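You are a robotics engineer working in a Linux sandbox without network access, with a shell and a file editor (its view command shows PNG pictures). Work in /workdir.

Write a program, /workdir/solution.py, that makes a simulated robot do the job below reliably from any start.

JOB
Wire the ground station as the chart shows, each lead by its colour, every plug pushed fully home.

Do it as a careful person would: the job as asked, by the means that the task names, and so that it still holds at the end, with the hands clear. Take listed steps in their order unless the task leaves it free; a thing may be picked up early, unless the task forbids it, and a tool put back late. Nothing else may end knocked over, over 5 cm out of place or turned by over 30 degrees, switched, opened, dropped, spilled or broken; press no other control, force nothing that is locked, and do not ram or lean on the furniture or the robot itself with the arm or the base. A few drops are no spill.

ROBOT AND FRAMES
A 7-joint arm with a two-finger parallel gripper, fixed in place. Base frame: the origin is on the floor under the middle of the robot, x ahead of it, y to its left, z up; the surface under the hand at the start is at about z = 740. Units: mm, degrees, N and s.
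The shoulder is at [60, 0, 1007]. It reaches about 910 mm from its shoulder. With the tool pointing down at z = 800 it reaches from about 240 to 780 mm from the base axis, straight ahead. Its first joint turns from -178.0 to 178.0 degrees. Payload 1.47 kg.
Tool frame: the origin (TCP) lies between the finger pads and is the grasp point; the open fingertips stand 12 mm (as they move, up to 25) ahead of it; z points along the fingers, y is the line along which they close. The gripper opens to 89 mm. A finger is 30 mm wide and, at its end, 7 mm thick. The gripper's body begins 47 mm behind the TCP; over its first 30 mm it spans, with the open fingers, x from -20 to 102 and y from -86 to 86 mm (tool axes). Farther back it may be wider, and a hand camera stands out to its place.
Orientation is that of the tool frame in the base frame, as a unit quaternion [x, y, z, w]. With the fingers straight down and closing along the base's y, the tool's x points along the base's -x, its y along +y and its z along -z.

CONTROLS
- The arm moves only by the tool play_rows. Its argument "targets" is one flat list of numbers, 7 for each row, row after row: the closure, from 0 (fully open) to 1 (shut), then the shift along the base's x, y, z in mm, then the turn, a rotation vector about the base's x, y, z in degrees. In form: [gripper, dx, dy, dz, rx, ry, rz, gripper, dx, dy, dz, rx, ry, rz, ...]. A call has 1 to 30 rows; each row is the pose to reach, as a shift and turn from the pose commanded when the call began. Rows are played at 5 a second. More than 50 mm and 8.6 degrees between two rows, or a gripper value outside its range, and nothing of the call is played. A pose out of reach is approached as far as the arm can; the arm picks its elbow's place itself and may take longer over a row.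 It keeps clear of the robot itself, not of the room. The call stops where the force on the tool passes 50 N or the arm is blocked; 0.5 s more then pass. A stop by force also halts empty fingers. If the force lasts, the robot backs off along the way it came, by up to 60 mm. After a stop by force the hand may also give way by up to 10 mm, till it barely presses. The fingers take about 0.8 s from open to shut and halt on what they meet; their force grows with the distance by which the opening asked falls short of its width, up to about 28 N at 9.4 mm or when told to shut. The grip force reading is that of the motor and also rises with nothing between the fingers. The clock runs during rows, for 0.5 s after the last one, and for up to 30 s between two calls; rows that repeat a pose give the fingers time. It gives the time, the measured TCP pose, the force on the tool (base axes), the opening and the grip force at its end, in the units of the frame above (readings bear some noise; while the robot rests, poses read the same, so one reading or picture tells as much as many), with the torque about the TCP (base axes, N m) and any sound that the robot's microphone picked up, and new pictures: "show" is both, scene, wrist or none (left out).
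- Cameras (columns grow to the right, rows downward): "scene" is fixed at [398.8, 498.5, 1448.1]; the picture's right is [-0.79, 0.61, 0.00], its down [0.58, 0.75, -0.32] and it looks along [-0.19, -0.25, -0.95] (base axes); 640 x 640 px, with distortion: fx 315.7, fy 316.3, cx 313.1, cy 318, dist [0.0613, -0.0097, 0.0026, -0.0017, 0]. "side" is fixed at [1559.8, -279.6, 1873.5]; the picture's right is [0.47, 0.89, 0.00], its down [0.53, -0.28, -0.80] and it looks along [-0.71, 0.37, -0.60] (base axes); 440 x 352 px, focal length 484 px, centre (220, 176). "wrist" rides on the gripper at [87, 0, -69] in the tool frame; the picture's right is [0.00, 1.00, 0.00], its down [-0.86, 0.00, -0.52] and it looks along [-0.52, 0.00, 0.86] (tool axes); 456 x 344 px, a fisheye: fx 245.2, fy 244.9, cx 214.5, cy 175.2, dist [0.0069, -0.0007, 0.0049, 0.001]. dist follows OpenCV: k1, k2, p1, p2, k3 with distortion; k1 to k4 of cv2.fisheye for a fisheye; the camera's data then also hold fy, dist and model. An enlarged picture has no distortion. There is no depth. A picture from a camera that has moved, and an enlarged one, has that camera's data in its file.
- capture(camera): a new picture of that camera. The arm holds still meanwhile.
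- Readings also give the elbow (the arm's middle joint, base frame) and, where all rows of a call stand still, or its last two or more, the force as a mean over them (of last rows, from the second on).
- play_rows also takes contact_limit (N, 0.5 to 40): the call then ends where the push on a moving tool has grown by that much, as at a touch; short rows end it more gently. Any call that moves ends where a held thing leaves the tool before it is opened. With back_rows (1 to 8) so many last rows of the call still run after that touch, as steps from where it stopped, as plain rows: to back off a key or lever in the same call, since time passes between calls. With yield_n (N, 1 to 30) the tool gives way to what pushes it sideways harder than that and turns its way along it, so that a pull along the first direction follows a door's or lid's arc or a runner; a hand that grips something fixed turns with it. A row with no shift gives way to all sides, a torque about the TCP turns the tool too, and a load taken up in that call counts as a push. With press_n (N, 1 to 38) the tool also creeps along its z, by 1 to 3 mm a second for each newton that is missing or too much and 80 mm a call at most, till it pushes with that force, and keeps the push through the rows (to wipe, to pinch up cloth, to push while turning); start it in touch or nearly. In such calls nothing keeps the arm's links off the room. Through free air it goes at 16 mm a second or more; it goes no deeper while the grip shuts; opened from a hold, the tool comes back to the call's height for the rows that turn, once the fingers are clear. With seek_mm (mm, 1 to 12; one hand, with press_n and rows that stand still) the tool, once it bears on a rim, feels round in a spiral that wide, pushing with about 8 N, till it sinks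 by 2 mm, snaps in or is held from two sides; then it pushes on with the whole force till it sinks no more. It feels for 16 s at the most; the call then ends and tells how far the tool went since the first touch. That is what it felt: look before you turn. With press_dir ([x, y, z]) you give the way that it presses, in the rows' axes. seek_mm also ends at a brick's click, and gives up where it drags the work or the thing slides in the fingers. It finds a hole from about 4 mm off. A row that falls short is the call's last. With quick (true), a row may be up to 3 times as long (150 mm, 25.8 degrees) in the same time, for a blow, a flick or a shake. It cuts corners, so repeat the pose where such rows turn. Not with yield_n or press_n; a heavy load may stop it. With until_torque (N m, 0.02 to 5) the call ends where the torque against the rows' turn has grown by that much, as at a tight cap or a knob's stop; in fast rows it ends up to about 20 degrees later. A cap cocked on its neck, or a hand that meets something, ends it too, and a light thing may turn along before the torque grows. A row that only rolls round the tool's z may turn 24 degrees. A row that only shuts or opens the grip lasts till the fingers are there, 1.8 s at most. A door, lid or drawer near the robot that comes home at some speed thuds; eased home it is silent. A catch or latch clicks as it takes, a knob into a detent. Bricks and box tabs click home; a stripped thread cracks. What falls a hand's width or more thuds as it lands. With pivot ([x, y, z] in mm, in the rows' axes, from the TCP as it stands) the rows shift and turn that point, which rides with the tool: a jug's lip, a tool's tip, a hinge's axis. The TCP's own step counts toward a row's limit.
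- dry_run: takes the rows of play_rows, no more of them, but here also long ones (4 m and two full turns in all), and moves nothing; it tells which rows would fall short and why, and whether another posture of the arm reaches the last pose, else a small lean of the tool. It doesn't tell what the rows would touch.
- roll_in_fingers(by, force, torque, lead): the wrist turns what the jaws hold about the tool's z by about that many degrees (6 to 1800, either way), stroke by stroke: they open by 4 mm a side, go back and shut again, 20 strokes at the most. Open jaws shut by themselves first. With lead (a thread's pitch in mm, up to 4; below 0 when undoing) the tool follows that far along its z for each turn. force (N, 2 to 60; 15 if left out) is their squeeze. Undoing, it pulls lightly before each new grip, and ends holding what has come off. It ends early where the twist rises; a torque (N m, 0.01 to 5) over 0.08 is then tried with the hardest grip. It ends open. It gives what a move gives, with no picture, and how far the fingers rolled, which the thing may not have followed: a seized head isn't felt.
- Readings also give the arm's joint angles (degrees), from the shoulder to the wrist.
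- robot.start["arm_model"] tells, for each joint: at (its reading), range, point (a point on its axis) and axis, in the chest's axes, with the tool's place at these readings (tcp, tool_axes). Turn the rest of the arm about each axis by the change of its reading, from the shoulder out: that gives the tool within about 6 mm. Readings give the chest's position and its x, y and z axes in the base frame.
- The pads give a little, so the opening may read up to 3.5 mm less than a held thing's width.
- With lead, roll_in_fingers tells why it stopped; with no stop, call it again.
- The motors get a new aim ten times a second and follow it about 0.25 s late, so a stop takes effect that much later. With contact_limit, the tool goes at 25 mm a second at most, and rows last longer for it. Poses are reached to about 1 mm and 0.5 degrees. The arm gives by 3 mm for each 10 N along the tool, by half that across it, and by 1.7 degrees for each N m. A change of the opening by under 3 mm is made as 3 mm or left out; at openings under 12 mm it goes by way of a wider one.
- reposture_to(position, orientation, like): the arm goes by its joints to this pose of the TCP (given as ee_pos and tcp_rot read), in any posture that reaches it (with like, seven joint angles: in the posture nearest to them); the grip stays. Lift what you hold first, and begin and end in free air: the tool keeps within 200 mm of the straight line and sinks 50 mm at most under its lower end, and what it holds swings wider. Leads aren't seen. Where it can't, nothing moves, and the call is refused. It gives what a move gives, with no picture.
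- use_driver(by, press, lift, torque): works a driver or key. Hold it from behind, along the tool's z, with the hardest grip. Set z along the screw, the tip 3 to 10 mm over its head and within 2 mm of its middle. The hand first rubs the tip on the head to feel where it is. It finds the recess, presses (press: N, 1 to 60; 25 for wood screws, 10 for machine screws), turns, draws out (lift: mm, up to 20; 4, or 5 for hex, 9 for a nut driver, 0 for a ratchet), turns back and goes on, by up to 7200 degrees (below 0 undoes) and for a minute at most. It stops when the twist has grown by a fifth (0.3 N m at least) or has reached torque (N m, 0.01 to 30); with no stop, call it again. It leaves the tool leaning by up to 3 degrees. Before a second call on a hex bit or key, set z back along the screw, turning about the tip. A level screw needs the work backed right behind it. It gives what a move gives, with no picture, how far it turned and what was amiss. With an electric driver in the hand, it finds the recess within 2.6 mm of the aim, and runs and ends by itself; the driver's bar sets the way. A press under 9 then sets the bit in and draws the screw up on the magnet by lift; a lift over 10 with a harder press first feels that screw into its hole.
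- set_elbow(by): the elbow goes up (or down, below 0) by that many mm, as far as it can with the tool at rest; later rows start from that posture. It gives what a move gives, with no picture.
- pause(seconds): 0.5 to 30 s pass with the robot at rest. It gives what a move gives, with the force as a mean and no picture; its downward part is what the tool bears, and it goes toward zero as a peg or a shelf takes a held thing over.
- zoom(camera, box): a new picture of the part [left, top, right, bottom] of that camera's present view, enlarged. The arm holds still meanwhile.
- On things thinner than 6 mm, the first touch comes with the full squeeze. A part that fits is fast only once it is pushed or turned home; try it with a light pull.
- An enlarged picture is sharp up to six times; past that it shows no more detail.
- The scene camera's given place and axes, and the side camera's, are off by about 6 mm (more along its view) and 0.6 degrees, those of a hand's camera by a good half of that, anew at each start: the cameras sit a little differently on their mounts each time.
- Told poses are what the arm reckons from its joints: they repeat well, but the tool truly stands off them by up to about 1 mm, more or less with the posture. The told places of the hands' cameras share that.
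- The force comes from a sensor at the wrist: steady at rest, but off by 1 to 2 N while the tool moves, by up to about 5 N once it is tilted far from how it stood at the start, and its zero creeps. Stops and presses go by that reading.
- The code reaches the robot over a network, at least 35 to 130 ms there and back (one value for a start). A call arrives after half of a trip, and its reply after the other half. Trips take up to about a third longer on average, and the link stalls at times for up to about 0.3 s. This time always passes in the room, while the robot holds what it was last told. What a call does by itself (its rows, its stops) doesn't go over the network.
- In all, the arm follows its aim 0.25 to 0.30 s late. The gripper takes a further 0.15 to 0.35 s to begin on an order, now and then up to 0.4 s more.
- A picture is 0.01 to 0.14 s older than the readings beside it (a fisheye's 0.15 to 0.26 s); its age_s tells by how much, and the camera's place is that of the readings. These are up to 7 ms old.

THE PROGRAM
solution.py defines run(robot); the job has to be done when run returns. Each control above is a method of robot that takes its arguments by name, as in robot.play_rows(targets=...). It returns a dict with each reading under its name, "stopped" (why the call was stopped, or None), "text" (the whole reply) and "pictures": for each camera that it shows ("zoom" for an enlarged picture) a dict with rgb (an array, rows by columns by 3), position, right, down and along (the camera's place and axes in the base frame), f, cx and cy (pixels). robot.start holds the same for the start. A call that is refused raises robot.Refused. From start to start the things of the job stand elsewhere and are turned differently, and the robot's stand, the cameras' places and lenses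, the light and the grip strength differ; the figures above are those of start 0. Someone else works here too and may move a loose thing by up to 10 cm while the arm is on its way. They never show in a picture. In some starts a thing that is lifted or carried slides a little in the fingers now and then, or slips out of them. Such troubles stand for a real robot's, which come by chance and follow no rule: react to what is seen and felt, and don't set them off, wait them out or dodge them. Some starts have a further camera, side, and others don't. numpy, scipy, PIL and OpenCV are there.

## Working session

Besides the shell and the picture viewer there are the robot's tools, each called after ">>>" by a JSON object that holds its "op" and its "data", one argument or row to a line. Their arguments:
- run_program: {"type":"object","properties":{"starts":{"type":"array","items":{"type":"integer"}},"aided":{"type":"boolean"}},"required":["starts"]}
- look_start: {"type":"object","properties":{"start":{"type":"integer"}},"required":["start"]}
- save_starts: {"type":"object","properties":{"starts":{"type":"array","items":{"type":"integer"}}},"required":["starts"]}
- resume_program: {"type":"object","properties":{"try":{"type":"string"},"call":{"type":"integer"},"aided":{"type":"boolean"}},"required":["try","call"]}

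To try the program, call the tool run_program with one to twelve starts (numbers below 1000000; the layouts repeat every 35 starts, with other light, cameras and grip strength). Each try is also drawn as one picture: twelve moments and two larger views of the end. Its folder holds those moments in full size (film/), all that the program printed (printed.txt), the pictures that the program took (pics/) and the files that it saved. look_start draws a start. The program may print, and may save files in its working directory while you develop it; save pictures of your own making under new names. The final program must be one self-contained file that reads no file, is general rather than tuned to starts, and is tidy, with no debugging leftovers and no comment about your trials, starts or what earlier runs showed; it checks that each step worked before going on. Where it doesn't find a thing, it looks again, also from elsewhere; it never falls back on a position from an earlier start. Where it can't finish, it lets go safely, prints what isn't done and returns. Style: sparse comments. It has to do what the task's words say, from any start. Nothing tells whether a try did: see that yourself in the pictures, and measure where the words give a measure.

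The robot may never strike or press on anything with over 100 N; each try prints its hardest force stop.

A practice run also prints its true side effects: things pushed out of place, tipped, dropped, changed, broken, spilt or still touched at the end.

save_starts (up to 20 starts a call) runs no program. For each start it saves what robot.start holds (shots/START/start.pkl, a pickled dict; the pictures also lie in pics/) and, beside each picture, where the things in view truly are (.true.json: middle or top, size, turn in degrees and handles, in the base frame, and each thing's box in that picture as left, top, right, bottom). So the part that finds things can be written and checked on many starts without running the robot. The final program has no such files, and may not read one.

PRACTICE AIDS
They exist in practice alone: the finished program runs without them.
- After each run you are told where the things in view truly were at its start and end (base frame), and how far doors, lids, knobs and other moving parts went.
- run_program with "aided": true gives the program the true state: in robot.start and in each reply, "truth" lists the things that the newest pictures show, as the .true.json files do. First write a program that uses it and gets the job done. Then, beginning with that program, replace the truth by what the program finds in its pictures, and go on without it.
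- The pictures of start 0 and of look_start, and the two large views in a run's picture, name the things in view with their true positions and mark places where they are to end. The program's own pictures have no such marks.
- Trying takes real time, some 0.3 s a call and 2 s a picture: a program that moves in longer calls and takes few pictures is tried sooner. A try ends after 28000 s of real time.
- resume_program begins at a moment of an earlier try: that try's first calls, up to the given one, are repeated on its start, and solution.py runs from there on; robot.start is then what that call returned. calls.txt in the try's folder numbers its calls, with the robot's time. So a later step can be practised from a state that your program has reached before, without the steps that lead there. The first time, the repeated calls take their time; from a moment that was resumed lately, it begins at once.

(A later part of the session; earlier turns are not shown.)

```bash
cd /workdir && cat src/70_job.py
```

```text
HARDEST_PUSH = 41.0
SEARCH = [(0, 0), (0, 1.8), (0, -1.8), (1.8, 0), (-1.8, 0), (0, 3.6), (0, -3.6), (1.8, 2), (-1.8, 2), (1.8, -2), (-1.8, -2)]


def before_socket(station, socket, held):
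    """The tool's poses on the last stretch to a socket: above and before it, right before it, and past home."""
    seat, R = seat_pose(station, socket, held)
    pin = pin_length(socket)
    return [(seat + station.axes @ [0, y, z], R) for y, z in ((-pin - 30, 35), (-pin - 10, 6), (3, 0))]


def carry_ways(station, held, start, goal, anchor):
    """Lists of poses along which a held plug stays clear of the station and doesn't pull on its anchor."""
    parts = np.vstack([hand_points(2 * PLUG_HALF[1]), held.centre + np.outer((-25, 0, 29), held.axes[:, 0])])
    tail = held.centre - (PLUG_HALF[0] + SLEEVE) * held.axes[:, 0]
    (a, A), (b, B) = start, goal
    need = min(12, *(station.distance(p + parts @ R.T).min() - 2 for p, R in (start, goal)))
    for rise, out in sorted(itertools.product((15, 45, 80, 130), (0, 25, 55, 90)), key=sum):
        first, last = station.local(np.array([a, b]))
        first[2] = last[2] = max(first[2], last[2]) + rise
        last[1] -= out
        first[1] = min(first[1], max(last[1], first[1] - out))
        way = [(station.base(first), A), (station.base(last), B), goal]
        poses = waypoints([start, *way])
        if station.distance(np.array([p + parts @ R.T for p, R in poses])).min() < need:
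            continue
        if anchor is not None:
            spans = [np.linalg.norm(p + R @ tail - anchor) for p, R in poses]
            if max(spans) > max(spans[0] + 8, LEAD_LENGTH - 35):
                continue
        yield way


class Attempt(NamedTuple):
    """A try at a plug that lay at a place: the style of the grasp on its body, or the spot on its cable."""
    colour: str
    place: np.ndarray
    style: Style = None
    spot: np.ndarray = None


class Job:
    def __init__(self, arm, station, pairs):
        self.arm, self.station, self.pairs = arm, station, pairs
        self.colours = {socket: colour for colour, pair in pairs.items() for socket in pair}
        self.overview, self.plugs, self.attempts = None, [], []
        self.snap_forces, self.felt_home = {}, set()

    def open_sockets(self, colour):
        return [s for s in self.pairs[colour] if s not in self.station.filled]

    def anchor(self, colour):
        """Where the lead leaves its plugged end, if it has one."""
        for socket in set(self.pairs[colour]) & self.station.filled:
            return self.station.socket(socket) - (2 * PLUG_HALF[0] + SLEEVE) * self.station.inward

    def overlook(self, stands):
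        """Look down on the table from several places, the nearest first. Gives the wide views and the enlarged ones."""
        arm, station, wide, enlarged = self.arm, self.station, [], []
        for x, y, z in sorted(stands, key=lambda stand: abs(stand[0] - station.local(arm.p)[0])):
            field = [(x + side, *edge) for side in (-200, 0, 200) for edge in ((-235, 0), (-5, 45))]
            arm.aim(station.base(field), station.base([x, y, z]))
            wide.append(arm.look())
            enlarged += [arm.look(station.base(corners((x, -245, 0), (x + side, 0, 0)))) for side in (-240, 240)]
        return wide, enlarged

    def add_plugs(self, plugs, views):
        """Add the loose plugs in the views that aren't known yet, each from the view that is most nearly above it."""
        for plug in sorted((p for view in views for p in find_plugs(view, self.station)),
                           key=lambda p: (len(self.failed_at(p)) // 2, np.linalg.norm(p.centre - p.view.place))):
            same = [p for p in plugs if p.colour == plug.colour]
            if len(same) < len(self.open_sockets(plug.colour)) and all(np.linalg.norm(p.centre - plug.centre) > 25 for p in same):
                plugs.append(replace(plug, view=self.overview))
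        return len(plugs) + len(self.station.filled) == len(SOCKETS)

    def survey(self):
        """Look over sockets and table, and again from elsewhere if a plug doesn't show. Gives the loose plugs."""
        station, plugs = self.station, []
        wide, enlarged = self.overlook([(-150, -120, 360), (290, -120, 360)])
        self.overview = Overview(station, wide + enlarged)
        self.views = wide + enlarged
        nearest = {s: min(wide, key=lambda view: np.linalg.norm(view.place - station.socket(s))) for s in self.colours}
        changed = [s for s, view in nearest.items()
                   if (s in station.filled) == (standing_out(view, station, s, self.colours[s]) is None)]
        for socket, out in self.inspect(changed).items():
            if socket not in self.snap_forces:
                self.reseat(socket, out)
        if not (self.add_plugs(plugs, wide) or self.add_plugs(plugs, enlarged)):
            trace("missing plugs", len(plugs), len(station.filled))
            self.add_plugs(plugs, sum(self.overlook([(70, -230, 270)]), []))
        return plugs + [p for colour in self.pairs if all(p.colour != colour for p in plugs) for p in self.hidden_plug(colour)]

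    def hidden_plug(self, colour):
        """The loose plug of a half plugged lead doesn't show: it is taken to lie where its cable ends."""
        if len(self.open_sockets(colour)) == 1:
            cable = trace_cable(self.overview, colour, self.anchor(colour))
            if len(cable) > 20:
                trace("hidden plug", colour, self.station.local(cable[-3]))
                yield lying(colour, *cable[-3, :2], heading_of(cable[-3] - cable[-8]), self.overview)

    def inspect(self, sockets):
        """Look closely at sockets and note which hold their plug. Gives how far those stand out."""
        arm, station, outs = self.arm, self.station, {}
        for _, group in itertools.groupby(sorted(sockets), key=lambda s: SOCKETS[s][0]):
            frames = {s: station.base(corners((SOCKETS[s][2] - 16, -50, 30), (SOCKETS[s][2] + 16, 0, 50))) for s in group}
            points = np.vstack(list(frames.values()))
            arm.aim(points, points.mean(0) + station.axes @ [0, -70, 190])
            for socket, frame in frames.items():
                out = standing_out(arm.look(frame), station, socket, self.colours[socket])
                trace("inspect", socket, out)
                if out is None:
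                    station.filled.discard(socket)
                    self.snap_forces.pop(socket, None)
                else:
                    station.filled.add(socket)
                    outs[socket] = out
        return outs

    def all_home(self):
        """The last check. A plug that stands out from the row of the others is pushed home."""
        outs = self.inspect(range(len(SOCKETS)))
        if len(outs) < len(SOCKETS):
            return False
        x = np.array([SOCKETS[s][2] for s in outs])
        slope, offset, *_ = stats.theilslopes(list(outs.values()), x, method="joint")
        row = np.minimum(offset + slope * x, 1.5)
        doubtful = [s for s, out in outs.items() if s not in self.snap_forces or out > row[s] + 1.2 and s not in self.felt_home]
        for socket in doubtful:
            self.reseat(socket, outs[socket])
        return not doubtful

    def neighbours(self, plug):
        return [other for other in self.plugs if other is not plug and np.linalg.norm(other.centre - plug.centre) < 90]

    def failed_at(self, plug):
        """The tries that were made in vain at a plug that lies here."""
        return [a for a in self.attempts if a.colour == plug.colour and np.linalg.norm(a.place - plug.centre) < 20]

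    def lay_of(self, colour):
        """How a lead lies and which of its plugs goes to which socket; no lay if its loose plugs don't show."""
        station, sockets = self.station, self.open_sockets(colour)
        own = sorted((p for p in self.plugs if p.colour == colour), key=lambda p: station.local(p.centre)[0])
        if sockets and not own:
            return None, {}
        if len(own) < len(sockets):
            hidden = lying(colour, *(own[0].centre - (LEAD_LENGTH + 50) * own[0].axes[:, 0])[:2], own[0].heading + 180)
            own = sorted([*own, hidden], key=lambda p: station.local(p.centre)[0])
        goes = dict(zip(sockets, own))
        ends = [End(s, station.local(goes[s].centre)[:2], (goes[s].axes[:, 0] @ station.axes)[:2]) if s in goes else End(s)
                for s in self.pairs[colour]]
        return Lay(*ends), {s: plug for s, plug in goes.items() if plug.view}

    def choose(self):
        """The socket to fill next and its plug, such that the leads get least in one another's way."""
        leads = [lead for lead in (self.lay_of(colour) for colour in self.pairs) if lead[0]]
        lays, known, best = tuple(lay for lay, _ in leads), {}, None
        steps = [(step_trouble(lays, lay, socket) + trouble_ahead(advance(lays, lay, socket), known)
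                  + len(self.failed_at(plug)) ** 2 / 2, socket, plug) for lay, goes in leads for socket, plug in goes.items()]
        for trouble, socket, plug in sorted(steps):
            if best and trouble > best[0]:
                break
            grasp = plan_grasp(self.arm, plug, socket, self.neighbours(plug))
            trace("option", plug.colour, socket, self.station.local(plug.centre)[:2].round(), round(wrap(plug.heading - self.station.facing)), round(trouble, 1), grasp and (tuple(grasp.style), round(grasp.cost, 1)))
            trouble += min(grasp.cost if grasp else np.inf, 10) * (0.15 if len(self.open_sockets(plug.colour)) == 1 else 0.5)
            if not best or trouble < best[0]:
                best = trouble, socket, plug
        if not best:
            raise Trouble("no loose plug is in sight")
        return best[1:]

    def look_again(self, plug, reach):
        """The same plug in an enlarged picture, or None."""
        view = self.arm.look(plug.patch((-reach, reach), (-reach, reach)).reshape(-1, 3))
        middle = self.station.local(plug.centre)[:2]
        found = [p for p in find_plugs(view, self.station, middle - reach, middle + reach) if p.colour == plug.colour]
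        return min(found, key=lambda p: np.linalg.norm(p.centre - plug.centre), default=None)

    def study(self, plug):
        """The plug as a close look from above shows it, or None."""
        station = self.station
        x, y, _ = station.local(plug.centre)
        for eye in ([x, min(y, -75), 240], [x + 50, y - 90, 220], [x - 50, y - 90, 220]):
            self.arm.aim(plug.patch((-55, 55), (-55, 55)).reshape(-1, 3), station.base(eye), plug.heading)
            seen = self.look_again(plug, 65)
            if seen:
                return seen

    def hover(self, grasp, onward=()):
        """Go over a grasp in a posture from which the arm gets down to it and, if it can, to the onward poses."""
        arm = self.arm
        goals, costs = arm.planner.postures(grasp.hover, grasp.R)
        ahead = [(grasp.p - 3 * grasp.up, grasp.R), (grasp.hover, grasp.R)]
        if not len(goals):
            raise Trouble(f"the {grasp.plug.colour} lead is out of reach")
        further = np.minimum(arm.planner.line_cost(goals, ahead[1:] + list(onward)), 9)
        costs = 2 * arm.planner.line_cost(goals, ahead[::-1]) + further + costs / 2
        order = np.argsort(costs)[:np.sum(costs < costs.min() + 7)]
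        trace("hover costs", costs[order][:3], further[order][:3])
        for _ in range(3):
            arm.travel(grasp.hover, grasp.R, (goals[order], costs[order]))
            if arm.reaches(*ahead, *onward):
                return
            trace("hover posture won't do")
            order = order[(np.abs(goals[order] - arm.q).max(1) > 40) & (further[order] < 9)]
            if not len(order):
                break
        if not arm.reaches(*ahead):
            raise Trouble(f"the arm doesn't reach the {grasp.plug.colour} lead")

    def refine(self, grasp):
        """The same grasp, on a last look from where the hand hovers."""
        old = grasp.plug
        new = self.look_again(old, 45)
        if not new:
            view = self.arm.look(old.patch((-45, 45), (-45, 45)).reshape(-1, 3))
            trace("not seen from hover")
            if view.sample(view.colours[old.colour], old.patch(np.arange(-12, 13, 2), (-3, 0, 3))).mean() < 0.25:
                raise Trouble(f"the {old.colour} plug is no longer there")
            return grasp
        swing = wrap(2 * (new.heading - old.heading)) / 2
        trace("refine", (new.centre - old.centre) @ old.axes, round(swing, 1))
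        if np.linalg.norm(new.centre - old.centre) > 6 or abs(swing) > 10:
            raise Trouble(f"the {old.colour} plug has moved")
        return Grasp(lying(old.colour, *new.centre[:2], old.heading + swing, old.view), grasp.style)

    def close_on(self, grasp, gap, widths):
        """Come down till the table is felt, rise by gap and shut on something within widths. Gives how high the hand stayed."""
        arm, up = self.arm, grasp.up
        arm.closure = 1 - grasp.opening / FULL_OPENING
        arm.line(grasp.p + 48 * up, grasp.R)
        arm.line(grasp.p + 18 * up, grasp.R, contact_limit=4)
        if not arm.stopped:
            arm.line(grasp.p - (0 if grasp.style.rise else 4) * up, grasp.R, step=2.0, contact_limit=3)
        high = (arm.p - grasp.p) @ up + TABLE_GAP * bool(arm.stopped)
        trace("touch", round(high, 2))
        if high + grasp.style.rise > 7:
            raise Trouble("something is in the way of the fingers")
        if arm.stopped and not grasp.sink:
            arm.line(arm.p + gap * up, grasp.R)
        arm.closure = 1.0
        arm.line(arm.p - max(grasp.sink - TABLE_GAP, 0) * up, rest=6)
        trace("opening", arm.opening)
        if not widths[0] < arm.opening < widths[1]:
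            raise Trouble("the fingers didn't shut on what they were to take")
        return high

    def take(self, grasp):
        """Take a plug and lift it. Gives the hold that is to be expected.

        The fingers stay wider on a plug that rests on an edge, but also on one that has a cable beside it.
        """
        arm, style = self.arm, grasp.style
        widest = PLUG_DIAGONAL + 0.3 if grasp.clutter() < 0.15 else 15.8 if abs(style.roll) > 8 else 13.7
        high = self.close_on(grasp, TABLE_GAP, (9 if style.rough else 12.2, widest))
        high -= max(arm.opening / 2 - PLUG_HALF[1], 0)
        if not arm.line(arm.p + 45 * grasp.up, contact_limit=7 if style.roll else 5):
            raise Trouble("the plug didn't come up")
        return replace(grasp.held, centre=grasp.held.centre - high * nominal_hold("", style.tilt).axes[:, 2])

    def tug(self, grasp, shift):
        """Take a lead by its cable and draw its plug to a better place."""
        arm, spot = self.arm, grasp.plug
        frame = spot.patch((-45, 45), (-45, 45)).reshape(-1, 3)
        arm.aim(frame, spot.centre + 230 * UP, spot.heading)
        spot = centred(spot, arm.look(frame))
        grasp = spot and cable_grasp(arm, spot, shift)
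        trace("tug spot", grasp and (self.station.local(spot.centre), round(grasp.clutter(), 2)))
        if not grasp or grasp.clutter() > 0.9:
            raise Trouble("the cable can't be taken there")
        self.hover(grasp, [(grasp.p + 14 * UP + shift, grasp.R)])
        self.close_on(grasp, 0.0, (0.3, 5.5))
        if arm.line(arm.p + 14 * UP, contact_limit=6):
            arm.line(arm.p + shift, contact_limit=4)
        trace("tug ended", arm.stopped, arm.opening)
        self.let_go()

    def carry(self, held, goal, *onward):
        """Carry the held plug to a pose from which the onward ones are reached. Tells whether there is a way."""
        arm = self.arm
        for way in itertools.islice(carry_ways(self.station, held, (arm.p, arm.R), goal, self.anchor(held.colour)), 8):
            if arm.reaches(*way, *onward):
                for goal in way:
                    for pose in waypoints([(arm.p, arm.R), goal])[:0:-6][::-1]:
                        self.carry_to(pose, held.colour)
                return True
        trace("no way to carry")
        return False

    def carry_to(self, pose, colour):
        """A stretch that is short, since the force reading drifts as the tool turns."""
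        arm, zero = self.arm, self.arm.force
        arm.line(*pose, rest=0, contact_limit=5)
        if arm.stopped and arm.opening > PLUG_HALF[1] and np.linalg.norm(arm.force - zero) < 4:
            trace("carry goes on", arm.force - zero)
            arm.line(*pose, rest=0, contact_limit=5)
        if arm.stopped:
            trace("carry stopped", arm.stopped, arm.force - zero)
            raise Trouble(f"the {colour} lead got caught or slipped")

    def lay_down(self, held):
        """Put the held plug on a free part of the table, where it can be taken well."""
        arm, station = self.arm, self.station
        now = Plug(held.colour, arm.p + arm.R @ held.centre, arm.R @ held.axes)
        anchor, others, options = self.anchor(held.colour), self.overview.others(held.colour), []
        here = station.local(now.centre)
        for x, y, swing in itertools.product(here[0] + np.arange(-150, 151, 15), range(-185, -80, 10), (0, 25, -25, 50, -50)):
            plug = lying(held.colour, *station.base([x, y, 0])[:2], now.heading + swing)
            if anchor is None or np.linalg.norm(plug.centre - anchor) < LEAD_LENGTH - 20:
                way = np.linalg.norm((plug.centre - now.centre)[:2]) / 60 + abs(swing) / 80
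                turned = abs(wrap(plug.heading - station.facing)) / 60
                options.append((awkwardness(station, self.overview, others, plug) + way + turned, plug))
        for _, plug in sorted(options, key=lambda o: o[0])[:30]:
            R = plug.axes @ held.axes.T
            p = plug.centre - R @ held.centre
            if station.distance(p + arm.planner.hand @ R.T).min() > 12 and self.carry(held, (p + 30 * UP, R), (p, R)):
                trace("lay down at", station.local(plug.centre))
                break
        self.let_go()

    def let_go(self):
        """Lower the hand till it touches, open it and rise."""
        arm = self.arm
        lowest = (arm.p + hand_points(arm.opening) @ arm.R.T)[:, 2].min() - TABLE
        if lowest > 8:
            arm.line(arm.p - (lowest - 3) * UP, step=5, contact_limit=2.5)
        self.withdraw()

    def withdraw(self, back=0.0):
        """Open the fingers and get them out from round the plug."""
        arm = self.arm
        arm.grip(READY_OPENING + 2, rest=3)
        arm.settle(arm.p + self.station.axes @ [0, -back, 24], step=10)
        self.rise()

    def rise(self):
        """Go up higher than a lead can follow. One that hangs on the fingers is slackened till it drops off."""
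        arm, low = self.arm, self.arm.p
        for swing in (0, 60, -60, 120, -120, 180):
            zero = arm.force
            arm.line(arm.p + max(TABLE + 250 - arm.p[2], 0) * UP, contact_limit=4)
            if not arm.stopped:
                return
            pull = level(heading_of(arm.force - zero) + swing)
            trace("CAUGHT", self.station.local(arm.p), arm.force - zero)
            arm.line(low, contact_limit=4)
            for length in (35, 25, 15):
                if self.station.distance(arm.p + length * pull + hand_points(arm.opening) @ arm.R.T).min() > 6:
                    arm.line(arm.p + length * pull, contact_limit=4)
                    break
        raise Trouble("a lead hangs on the hand")

    def press(self, socket, seat, zero, snaps, most, depth=np.inf):
        """Push on in short steps till the plug snaps in or won't go further. Gives what is left to go.

        The push stays light till less than depth is left, when the pin is in its hole.
        """
        arm, axes, hardest = self.arm, self.station.axes, 0.0
        for _ in range(25):
            force, left = (arm.force - zero) @ axes, (seat - arm.p) @ axes[:, 1]
            hardest = max(hardest, np.linalg.norm(force))
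            trace("push", "left %.1f" % left, force, (arm.p - seat) @ axes)
            if arm.snaps > snaps:
                arm.nudge(axes[:, 1])
                self.snap_forces[socket] = hardest
                break
            if left < -4.5 or hardest > (most if left < depth else 9):
                break
            arm.nudge(axes @ [0.06 * force[0], 3.0 if left < depth else 2.0, 0.06 * force[2]])
        return left

    def push_home(self, socket, held):
        """Feel for the socket's hole and push the held plug in. Tells whether it snapped home."""
        arm, station = self.arm, self.station
        seat, R = seat_pose(station, socket, held)
        pin, snaps, droop = pin_length(socket), arm.snaps, 1.5 * held.axes[2, 0] ** 2
        clear = before_socket(station, socket, held)
        arm.line(*clear[1], step=10, rest=0, contact_limit=6)
        for right, up in SEARCH:
            start = seat + station.axes @ [right, -pin - 3, up + droop]
            if not arm.settle(start, R, step=5, rest=3):
                trace("NOT AT START", arm.p - start)
                break
            zero = arm.force
            arm.line(start + 8 * station.inward, R, step=1.5, rest=0, contact_limit=4)
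            left = self.press(socket, seat, zero, snaps, HARDEST_PUSH, pin - 2.5)
            trace("tried", right, up, "left %.1f" % left, "force %.0f" % np.linalg.norm(arm.force - zero), arm.snaps - snaps, (arm.p - seat) @ station.axes)
            arm.relax(zero)
            if left < pin - 2.5 or arm.opening < PLUG_HALF[1]:
                break
        if arm.snaps == snaps:
            self.draw_out(pin + 10 - (seat - arm.p) @ station.inward)
        return arm.snaps > snaps

    def draw_out(self, length):
        arm = self.arm
        arm.settle(arm.p - length * self.station.inward, step=2.5)
        arm.line(arm.p + self.station.axes @ [0, -20, 30], contact_limit=6)

    def reseat(self, socket, out):
        """Take hold of a plug in its socket and push it home. One that never snaps in is drawn out for a new try."""
        arm, station = self.arm, self.station
        held = nominal_hold(self.colours[socket], suited_tilts(station, socket)[0])
        seat, R = seat_pose(station, socket, held)
        grip = seat - max(out, 0) * station.inward
        arm.grip(READY_OPENING + 2)
        arm.travel(grip + station.axes @ [0, -25, 60], R)
        arm.line(grip + station.axes @ [0, -7, 22], R, contact_limit=5)
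        if not arm.line(grip, R, step=4, rest=3, contact_limit=5):
            raise Trouble(f"the plug in {socket_name(socket)} can't be taken")
        zero, snaps = arm.force, arm.snaps
        arm.grip(0, rest=6)
        left = self.press(socket, seat, zero, snaps, min(self.snap_forces.get(socket, 20) + 12, HARDEST_PUSH))
        trace("reseat", socket, left, arm.force - zero, arm.opening, arm.snaps - snaps)
        arm.relax(zero)
        if arm.snaps == snaps and (socket not in self.snap_forces or left > 3):
            station.filled.discard(socket)
            self.snap_forces.pop(socket, None)
            self.draw_out(pin_length(socket) + 10 - left)
            return self.lay_down(held)
        self.felt_home.add(socket)
        self.withdraw(8)

    def connect(self, socket, grasp):
        """Take a plug and plug it in, or at least lay it where that can be done."""
        arm, station, onward = self.arm, self.station, []
        if not grasp.style.rough and fits(station, socket, grasp.held, 1.5):
            last = before_socket(station, socket, grasp.held)
            onward = next(carry_ways(station, grasp.held, (grasp.hover, grasp.R), last[0], None), []) + last
        self.hover(grasp, onward)
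        expected = self.take(self.refine(grasp))
        held = onward and measure_hold(arm, expected, socket)
        if held and fits(station, socket, held, 1.5) and self.carry(held, *before_socket(station, socket, held)):
            held = measure_hold(arm, expected, socket)
            if held and fits(station, socket, held, 1.5) and self.push_home(socket, held):
                station.filled.add(socket)
                return self.withdraw(8)
        if arm.opening < 3:
            raise Trouble(f"the {grasp.plug.colour} plug slipped out")
        self.lay_down(held or expected)

    def work_on(self, socket, sighted):
        """One try at a plug: by its body where that promises well, else by its cable."""
        failed = self.failed_at(sighted)
        self.felt_home.clear()
        self.attempts.append(Attempt(sighted.colour, sighted.centre))
        plug = self.study(sighted)
        if not plug and not failed:
            raise Trouble(f"the {sighted.colour} plug is no longer there")
        styles, spots = [a.style for a in failed if a.style], [a.spot for a in failed if a.spot is not None]
        grasp = plug and plan_grasp(self.arm, plug, socket, self.neighbours(sighted), styles)
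        trace("close", plug and (plug.centre - sighted.centre) @ plug.axes, grasp and (tuple(grasp.style), round(grasp.cost, 1), "clutter", round(grasp.clutter(), 2), "bite", int(grasp.bite())))
        cost = grasp.cost + 2 * len(styles) + 8 * snared(self.station, self.pairs, plug, 0) if grasp else np.inf
        if cost > 4.5:
            tug = plan_tug(self.arm, sighted, self.anchor(sighted.colour), self.pairs, spots)
            trace("tug plan", tug and (round(tug[0].cost, 1), self.station.local(tug[0].plug.centre)[:2], (tug[1] @ self.station.axes)[:2], self.station.local(tug[0].after.centre)[:2]))
            if tug and 3 + 0.45 * tug[0].cost + 0.7 * len(spots) < cost:
                self.attempts[-1] = self.attempts[-1]._replace(spot=tug[0].plug.centre)
                return self.tug(*tug)
        if not grasp:
            raise Trouble(f"the {sighted.colour} plug is out of reach")
        self.attempts[-1] = self.attempts[-1]._replace(style=grasp.style)
        self.connect(socket, grasp)

    def wire(self):
        """Tells whether all plugs were seen to be home."""
        for _ in range(45):
            try:
                self.clear_hand()
                if len(self.station.filled) < len(SOCKETS):
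                    self.plugs = self.survey()
                    socket, plug = self.choose()
                    trace("=== next", plug.colour, socket)
                    self.work_on(socket, plug)
                elif self.all_home():
                    return True
            except Trouble as trouble:
                trace("TROUBLE", trouble)
        return False

    def clear_hand(self):
        """Put down what the fingers hold, and get the hand well above the leads."""
        arm = self.arm
        if arm.closure == 1 and arm.opening > 1:
            self.let_go()
        elif arm.p[2] < TABLE + 200:
            arm.closure = min(arm.closure, 1 - READY_OPENING / FULL_OPENING)
            self.rise()


def run(robot):
    arm = Arm(robot)
    try:
        arm.grip(READY_OPENING)
        station = measure_station(arm, locate_station(arm))
        job = Job(arm, station, study_chart(arm, station))
    except Trouble as trouble:
        print(f"Nothing is wired: {trouble}.")
        return
    if job.wire():
        print("All leads are plugged in as the chart shows.")
    else:
        missing = [f"{job.colours[s]} plug in {socket_name(s)}" for s in sorted(set(job.colours) - station.filled)]
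        print("Not done:", ", ".join(missing) or "the last check of the plugs")
    with suppress(Trouble):
        job.clear_hand()
```

```bash
cd /workdir && cat src/40_station.py src/50_plugs.py
```

```text
def spot_station(views):
    """A rough place of the station, from its blue receiver and green recorder; None if they don't show."""
    step, reach = 6.0, np.arange(-900, 900, 6.0)
    grid = sheet([0, 0, TABLE + 70], [1, 0, 0], [0, 1, 0], reach, reach)
    blue, green = np.zeros((2, *grid.shape[:2]), np.float32)
    for view in views:
        r, g, b = balanced(view.rgb).transpose(2, 0, 1)
        top = np.maximum.reduce([r, g, b]) + 0.05
        blue += view.sample(ramp((b - np.maximum(1.3 * r, g)) / top, 0.12, 0.22), grid)
        green += view.sample(ramp((g - np.maximum(r, b)) / top, 0.08, 0.18), grid)
    kernel = sheet([0, 0, TABLE], [step, 0, 0], [0, step, 0], np.arange(-44, 45), np.arange(-44, 45))
    best, found = 0.35, None
    for facing in range(0, 360, 2):
        around, score = Station(0, 0, facing).local(kernel)[..., :2], grid @ level(facing) > 200
        for image, device in ((blue, "receiver"), (green, "recorder")):
            low, high = np.array(DEVICES[device])[:, :2]
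            inside = ((around > low) & (around < high)).all(-1).astype(np.float32)
            score = score * np.sqrt(np.abs(cv2.filter2D(image, -1, inside / inside.sum(), borderType=cv2.BORDER_CONSTANT)))
        if score.max() > best:
            best, found = score.max(), Station(*grid.reshape(-1, 3)[score.argmax(), :2], facing)
    return found


def ring_response(grey, radius, scale):
    """How much a thin bright ring stands out, all the way round, from a plain face at each pixel."""
    half = int((radius + 4.5) * scale)
    y, x = np.mgrid[-half:half + 1, -half:half + 1] / scale
    r, angle = np.hypot(x, y), np.arctan2(y, x)

    def mean(image, weights):
        return cv2.filter2D(image, -1, (weights / weights.sum()).astype(np.float32))

    parts = []
    for a in np.arange(8) * np.pi / 4:
        sector = np.maximum(np.cos(angle - a) - 0.8, 0)
        ring, inner, outer = (mean(grey, sector * np.exp(-0.5 * ((r - radius - d) / 0.3) ** 2)) for d in (0, -1.1, 1.1))
        parts.append(ring - np.maximum(inner, outer) + 0.25 * (ring - inner))
    detail = (cv2.GaussianBlur(grey, (0, 0), 0.3 * scale) - cv2.GaussianBlur(grey, (0, 0), 0.7 * scale)) ** 2
    unrest = np.sqrt(np.abs(mean(detail, (r > radius + 2) & (r < radius + 4.5))))
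    return np.sort(parts, 0)[:5].mean(0) / (unrest + 1)


def find_rings(view, station, sockets, slack):
    """Pixels of the rings of one device's sockets, sought within slack of where they are thought to be."""
    scale, xs = 5, np.array([SOCKETS[s][2] for s in sockets])
    pad = int(slack) + 14
    grid = station.base(sheet([xs[0], 0, SOCKET_HEIGHT], [1 / scale, 0, 0], [0, 0, -1 / scale],
                              np.arange(-pad * scale, (xs[-1] - xs[0] + pad) * scale), np.arange(-pad * scale, pad * scale)))
    grey = view.sample(cv2.GaussianBlur(view.rgb.astype(np.float32) @ np.float32([0.6, 0.2, 0.2]), (0, 0), 0.5), grid)
    maps = {av: ring_response(grey, 2.6 if av else 3.65, scale) for av in set(map(is_av, sockets))}
    loose = {av: ndimage.maximum_filter(np.sqrt(np.maximum(m, 0)), 13) for av, m in maps.items()}
    shifts = np.arange(-int(slack * scale), int(slack * scale) + 1)
    best = (-1.0,)
    for stretch in np.linspace(-slack, slack, 7) / 250 + 1:
        columns = np.round(((xs - xs.mean()) * stretch + xs.mean() - xs[0] + pad) * scale).astype(int)
        score = sum(loose[is_av(s)][np.ix_(shifts + pad * scale, shifts + c)] for s, c in zip(sockets, columns))
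        score = ndimage.uniform_filter(score, 5)
        row, column = np.unravel_index(score.argmax(), score.shape)
        best = max(best, (score.max(), shifts[row] + pad * scale, tuple(columns + shifts[column])))
    found = {}
    for s, column in zip(sockets, best[2]):
        window = np.s_[best[1] - 10:best[1] + 11, column - 10:column + 11]
        response = maps[is_av(s)][window]
        if response.max() > 1.5:
            weight = np.maximum(response - 0.6 * response.max(), 0)
            found[s] = view.project((grid[window] * weight[..., None]).sum((0, 1)) / weight.sum())
    return found


def fit_station(sightings, rough):
    """The station's place and the camera's mount that best explain the rings, with each ring's miss in mm."""
    def misses(x):
        station, out = Station(*x[:3]), []
        for picture, rings in sightings:
            view = View(picture, x[3:])
            for s, uv in rings.items():
                depth = (station.socket(s) - view.place) @ view.axes[2]
                out.append((view.project(station.socket(s)) - uv) / view.focal * depth)
        return np.array(out).reshape(-1, 2)

    guess = np.r_[rough.origin[:2], rough.facing, np.zeros(6)]
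    doubt = np.array([40, 40, 5, 3, 3, 3, 0.4, 0.4, 0.4])
    x = guess
    for loss in ("soft_l1", "cauchy"):
        x = least_squares(lambda x: np.r_[misses(x).ravel() / 0.5, (x - guess) / doubt], x, loss=loss, f_scale=2.0).x
    return Station(*x[:3]), x[3:], np.linalg.norm(misses(x), axis=1)


def read_chart(view, station):
    """The lead's colour for each socket, from the lines that hang under the chart's terminals; None if unclear."""
    slope = np.array([0, np.sin(np.radians(CHART_LEAN)), np.cos(np.radians(CHART_LEAN))])
    grid = station.base(sheet(CHART_FOOT, [0.5, 0, 0], slope, np.arange(-470, 470), np.arange(60, 170)))
    image = cv2.blur(view.sample(view.rgb.astype(np.float32), grid), (1, 3))
    paper = cv2.blur(cv2.morphologyEx(image, cv2.MORPH_CLOSE, np.ones((1, 25))), (25, 1)) + 1
    ink = np.clip(image / paper, 0, 1)
    bright = paper.min(2) > 0.6 * np.percentile(paper.min(2), 85)
    names, votes = list(HUES), {}
    for row, lit in zip(ink, bright):
        runs, count = ndimage.label((np.ptp(row, axis=1) > 0.13) & lit)
        if count == len(SOCKETS):
            colours = np.array([row[runs == k + 1].mean(0) for k in range(count)], np.float32)
            off = np.abs(wrap(cv2.cvtColor(colours[None], cv2.COLOR_RGB2HSV)[0, :, :1] - np.repeat([*HUES.values()], 2)))
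            lines, slots = linear_sum_assignment(off ** 2)
            if off[lines, slots].max() < 25:
                reading = tuple(names[k // 2] for k in slots)
                votes[reading] = votes.get(reading, 0) + 1
    reading = max(votes, key=votes.get, default=None)
    if reading is None or votes[reading] < max(4, 0.7 * sum(votes.values())):
        return None
    pairs = {name: [s for s, colour in enumerate(reading) if colour == name] for name in names}
    return pairs if all(is_av(a) == is_av(b) for a, b in pairs.values()) else None


def locate_station(arm):
    views = [View(picture) for picture in arm.robot.start["pictures"].values()]
    bearing = heading_of(arm.p)
    for swing in (0, 45, -45, 90, -90, None):
        station = spot_station(views)
        if station or swing is None:
            break
        spot = 450 * level(bearing + swing)
        arm.aim(np.array([spot + TABLE * UP]), 0.8 * spot + (TABLE + 520) * UP)
        views.append(arm.look())
    if not station:
        raise Trouble("the ground station wasn't found")
    return station


def measure_station(arm, station):
    """Sight all sockets from several sides, which also calibrates the hand's camera."""
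    groups = {name: [s for s, socket in enumerate(SOCKETS) if socket[0] == name] for name in DEVICES}
    shots = []
    stands = [(-150, 90, "receiver", "power box"), (-60, 0, "receiver", "power box", "recorder"),
              (130, -90, "power box", "recorder"), (250, -90, "recorder", "monitor"), (260, 150, "recorder", "monitor"),
              (-100, 180, "receiver", "power box"), (300, 0, "recorder", "monitor"), (80, 90, "power box", "recorder")]
    for count, (x, heading, *devices) in enumerate(stands, 1):
        frames = [station.base(corners((SOCKETS[groups[d][0]][2] - 22, 0, 18), (SOCKETS[groups[d][-1]][2] + 22, 0, 62)))
                  for d in devices]
        arm.planner.station = station
        try:
            arm.aim(np.vstack(frames), station.base([x, -165, 195]), station.facing + heading)
        except Trouble:
            continue
        shots += [(arm.look(frame).picture, groups[d]) for d, frame in zip(devices, frames)]
        if count < 5:
            continue
        fitted, fix = station, np.zeros(6)
        for slack in (22, 4):
            sightings = [(picture, find_rings(View(picture, fix), fitted, group, slack)) for picture, group in shots]
            fitted, fix, misses = fit_station(sightings, station)
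        seen = np.array([s for _, rings in sightings for s in rings])[misses < 1.5]
        trace("rings", len(misses), len(seen), np.round(np.median(misses), 2), fitted.origin.round(1), round(fitted.facing, 2), fix.round(2))
        if len(seen) >= 18 and len(set(seen)) == len(SOCKETS):
            arm.planner.station, arm.fix = fitted, fix
            return fitted
    raise Trouble("the sockets weren't found")


def study_chart(arm, station):
    terminals = station.base(corners((-225, 150, 165), (225, 178, 240)))
    for eye in ([0, -130, 400], [50, -90, 440], [-40, -160, 340]):
        try:
            arm.aim(terminals, station.base(eye))
        except Trouble:
            continue
        pairs = read_chart(arm.look(terminals), station)
        if pairs:
            return pairs
    raise Trouble("the chart couldn't be read")


def body_points():
    """Points on the rounded body of a plug, in its own axes."""
    octant = np.array([unit(d) for d in itertools.product(range(5), repeat=3) if sum(d) == 4])
    return np.vstack([(PLUG_HALF - PLUG_ROUNDING * (1 - octant)) * sign for sign in corners((-1,) * 3, (1,) * 3)])


BODY = body_points()


@dataclass
class Plug:
    """The middle of a plug's body and its axes, x toward the pin, with the view that showed it."""
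    colour: str
    centre: np.ndarray
    axes: np.ndarray
    view: View = None

    @property
    def heading(self):
        return heading_of(self.axes[:, 0])

    def patch(self, along, across, height=0.0):
        return sheet(self.centre + height * self.axes[:, 2], self.axes[:, 0], self.axes[:, 1], along, across)

    def top(self):
        """Points on the upper side of its body, pin and sleeve."""
        return [*self.patch(np.arange(-14, 15, 7), (-5.5, 5.5), 6.5).reshape(-1, 3), *self.patch((-23, -19, 19, 24), [0], 2.5)[0]]

    def outside(self, view, pixels):
        """How far pixels lie outside the body's outline, in mm."""
        sides = ConvexHull(view.project(self.centre + BODY @ self.axes.T)).equations
        return (pixels @ sides[:, :2].T + sides[:, 2]).max(1) * view.scale(self.centre)


def lying(colour, x, y, heading, view=None):
    return Plug(colour, np.array([x, y, TABLE + PLUG_HALF[2]]), turn(UP, heading), view)


def edge_pixels(image):
    """Where an image passes one half, to a fraction of a pixel."""
    found = []
    for step in np.eye(2, dtype=int):
        a, b = image[:image.shape[0] - step[1], :image.shape[1] - step[0]], image[step[1]:, step[0]:]
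        rows, columns = np.nonzero((a > 0.5) != (b > 0.5))
        a, b = a[rows, columns], b[rows, columns]
        found.append(np.column_stack([columns, rows]) + np.outer((0.5 - a) / (b - a), step))
    return np.vstack(found)


def fit_outline(view, edge, pose, guess, doubt, bands):
    """The parameters of pose(...) that lay a plug's outline on the edge pixels, and the misses in mm."""
    x = guess = np.array(guess, float)
    for band in bands:
        near = edge[np.abs(pose(*x).outside(view, edge)) < band]
        near = near[::len(near) // 400 + 1]
        if len(near) < 12:
            return x, np.array([band])
        x = least_squares(lambda x: np.r_[pose(*x).outside(view, near) / (band / 4), (x - guess) / doubt], x,
                          bounds=(guess - 4 * np.array(doubt), guess + 4 * np.array(doubt)), loss="soft_l1", max_nfev=12).x
    return x, pose(*x).outside(view, near)


def plug_at(view, colour, spot):
    """The plug of this colour that lies at a spot, or None."""
    own = view.colours[colour]
    covered = own + 0.5 * view.others(colour)

    def likeness(plug):
        return (view.sample(covered, plug.patch(np.arange(-13, 14, 2), (-4, -2, 0, 2, 4))).mean()
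                - 0.5 * view.sample(own, plug.patch(np.arange(-13, 14, 2), (-11, -9, 9, 11))).mean()
                - 0.3 * view.sample(own, plug.patch((-19, 19), (-5, -4, 4, 5))).mean())

    rough = max((lying(colour, *(spot + shift * level(heading))[:2], heading)
                 for heading in range(0, 180, 12) for shift in range(-12, 13, 4)), key=likeness)
    x, _ = fit_outline(view, edge_pixels(own), lambda *x: lying(colour, *x), [*rough.centre[:2], rough.heading],
                       [5, 5, 12], (5, 2.5))
    ends = [lying(colour, x[0], x[1], x[2] + flip, view) for flip in (0, 180)]
    if likeness(ends[0]) < 0.66:
        return None
    grey = view.rgb.astype(np.float32).mean(2)

    def trailing(plug):
        sleeve = view.sample(grey, plug.patch(np.arange(-23, -17), (-2, 0, 2))).mean()
        table = np.median(view.sample(grey, plug.patch(np.arange(-30, 30, 3), (-22, -16, 16, 22))))
        return view.sample(own, plug.patch(np.arange(-42, -27), np.arange(-6, 7))).max(0).mean() - 1.5 * sleeve / (table + 1)

    return max(ends, key=trailing)


def find_plugs(view, station, low=FIELD[0], high=FIELD[1]):
    """The loose plugs that a view shows within a rectangle of the station's frame."""
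    grid = station.base(sheet([0, 0, PLUG_HALF[2]], [1, 0, 0], [0, 1, 0], *map(np.arange, low, high)))
    plugs = []
    for colour, image in view.colours.items():
        fill = cv2.GaussianBlur(view.sample(image, grid), (0, 0), 4)
        peaks = np.argwhere((fill == ndimage.maximum_filter(fill, 25)) & (fill > 0.58))
        spots = grid[tuple(peaks.T)][np.argsort(-fill[tuple(peaks.T)])]
        for spot in spots[~station.hides(view.place, spots) & (station.local(spots)[:, 1] > TABLE_EDGE + 3)][:8]:
            if all(p.colour != colour or np.linalg.norm(p.centre - spot) > 16 for p in plugs):
                plug = plug_at(view, colour, spot)
                plugs += [plug] if plug else []
    return plugs


def standing_out(view, station, socket, colour):
    """How far the plug in a socket stands out from home, in mm; None if no plug of this colour is in it."""
    home = Plug(colour, station.socket(socket) - PLUG_HALF[0] * station.inward, turn(UP, station.facing))
    own, outs = view.colours[colour], np.arange(0, 13, 2)
    covered = own + 0.5 * view.others(colour)
    fills = [view.sample(covered, home.patch(np.arange(-13, 14, 2) - out, (-3, 0, 3))).mean() for out in outs]
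    if max(fills) < 0.66:
        return None
    along, across = np.arange(-25, 20, 0.1), np.arange(-8, 8.1, 0.5)
    top = view.sample(own * np.ptp(view.rgb, axis=2), home.patch(along, across, 4))
    body = np.abs(along + outs[np.argmax(fills)]) < 10
    profile = top[np.abs(across - np.average(across, weights=top[:, body].sum(1) + 1e-6)) < 1.6].mean(0)
    return PLUG_HALF[0] - along[profile >= 0.55 * np.median(profile[body])][-1]
```

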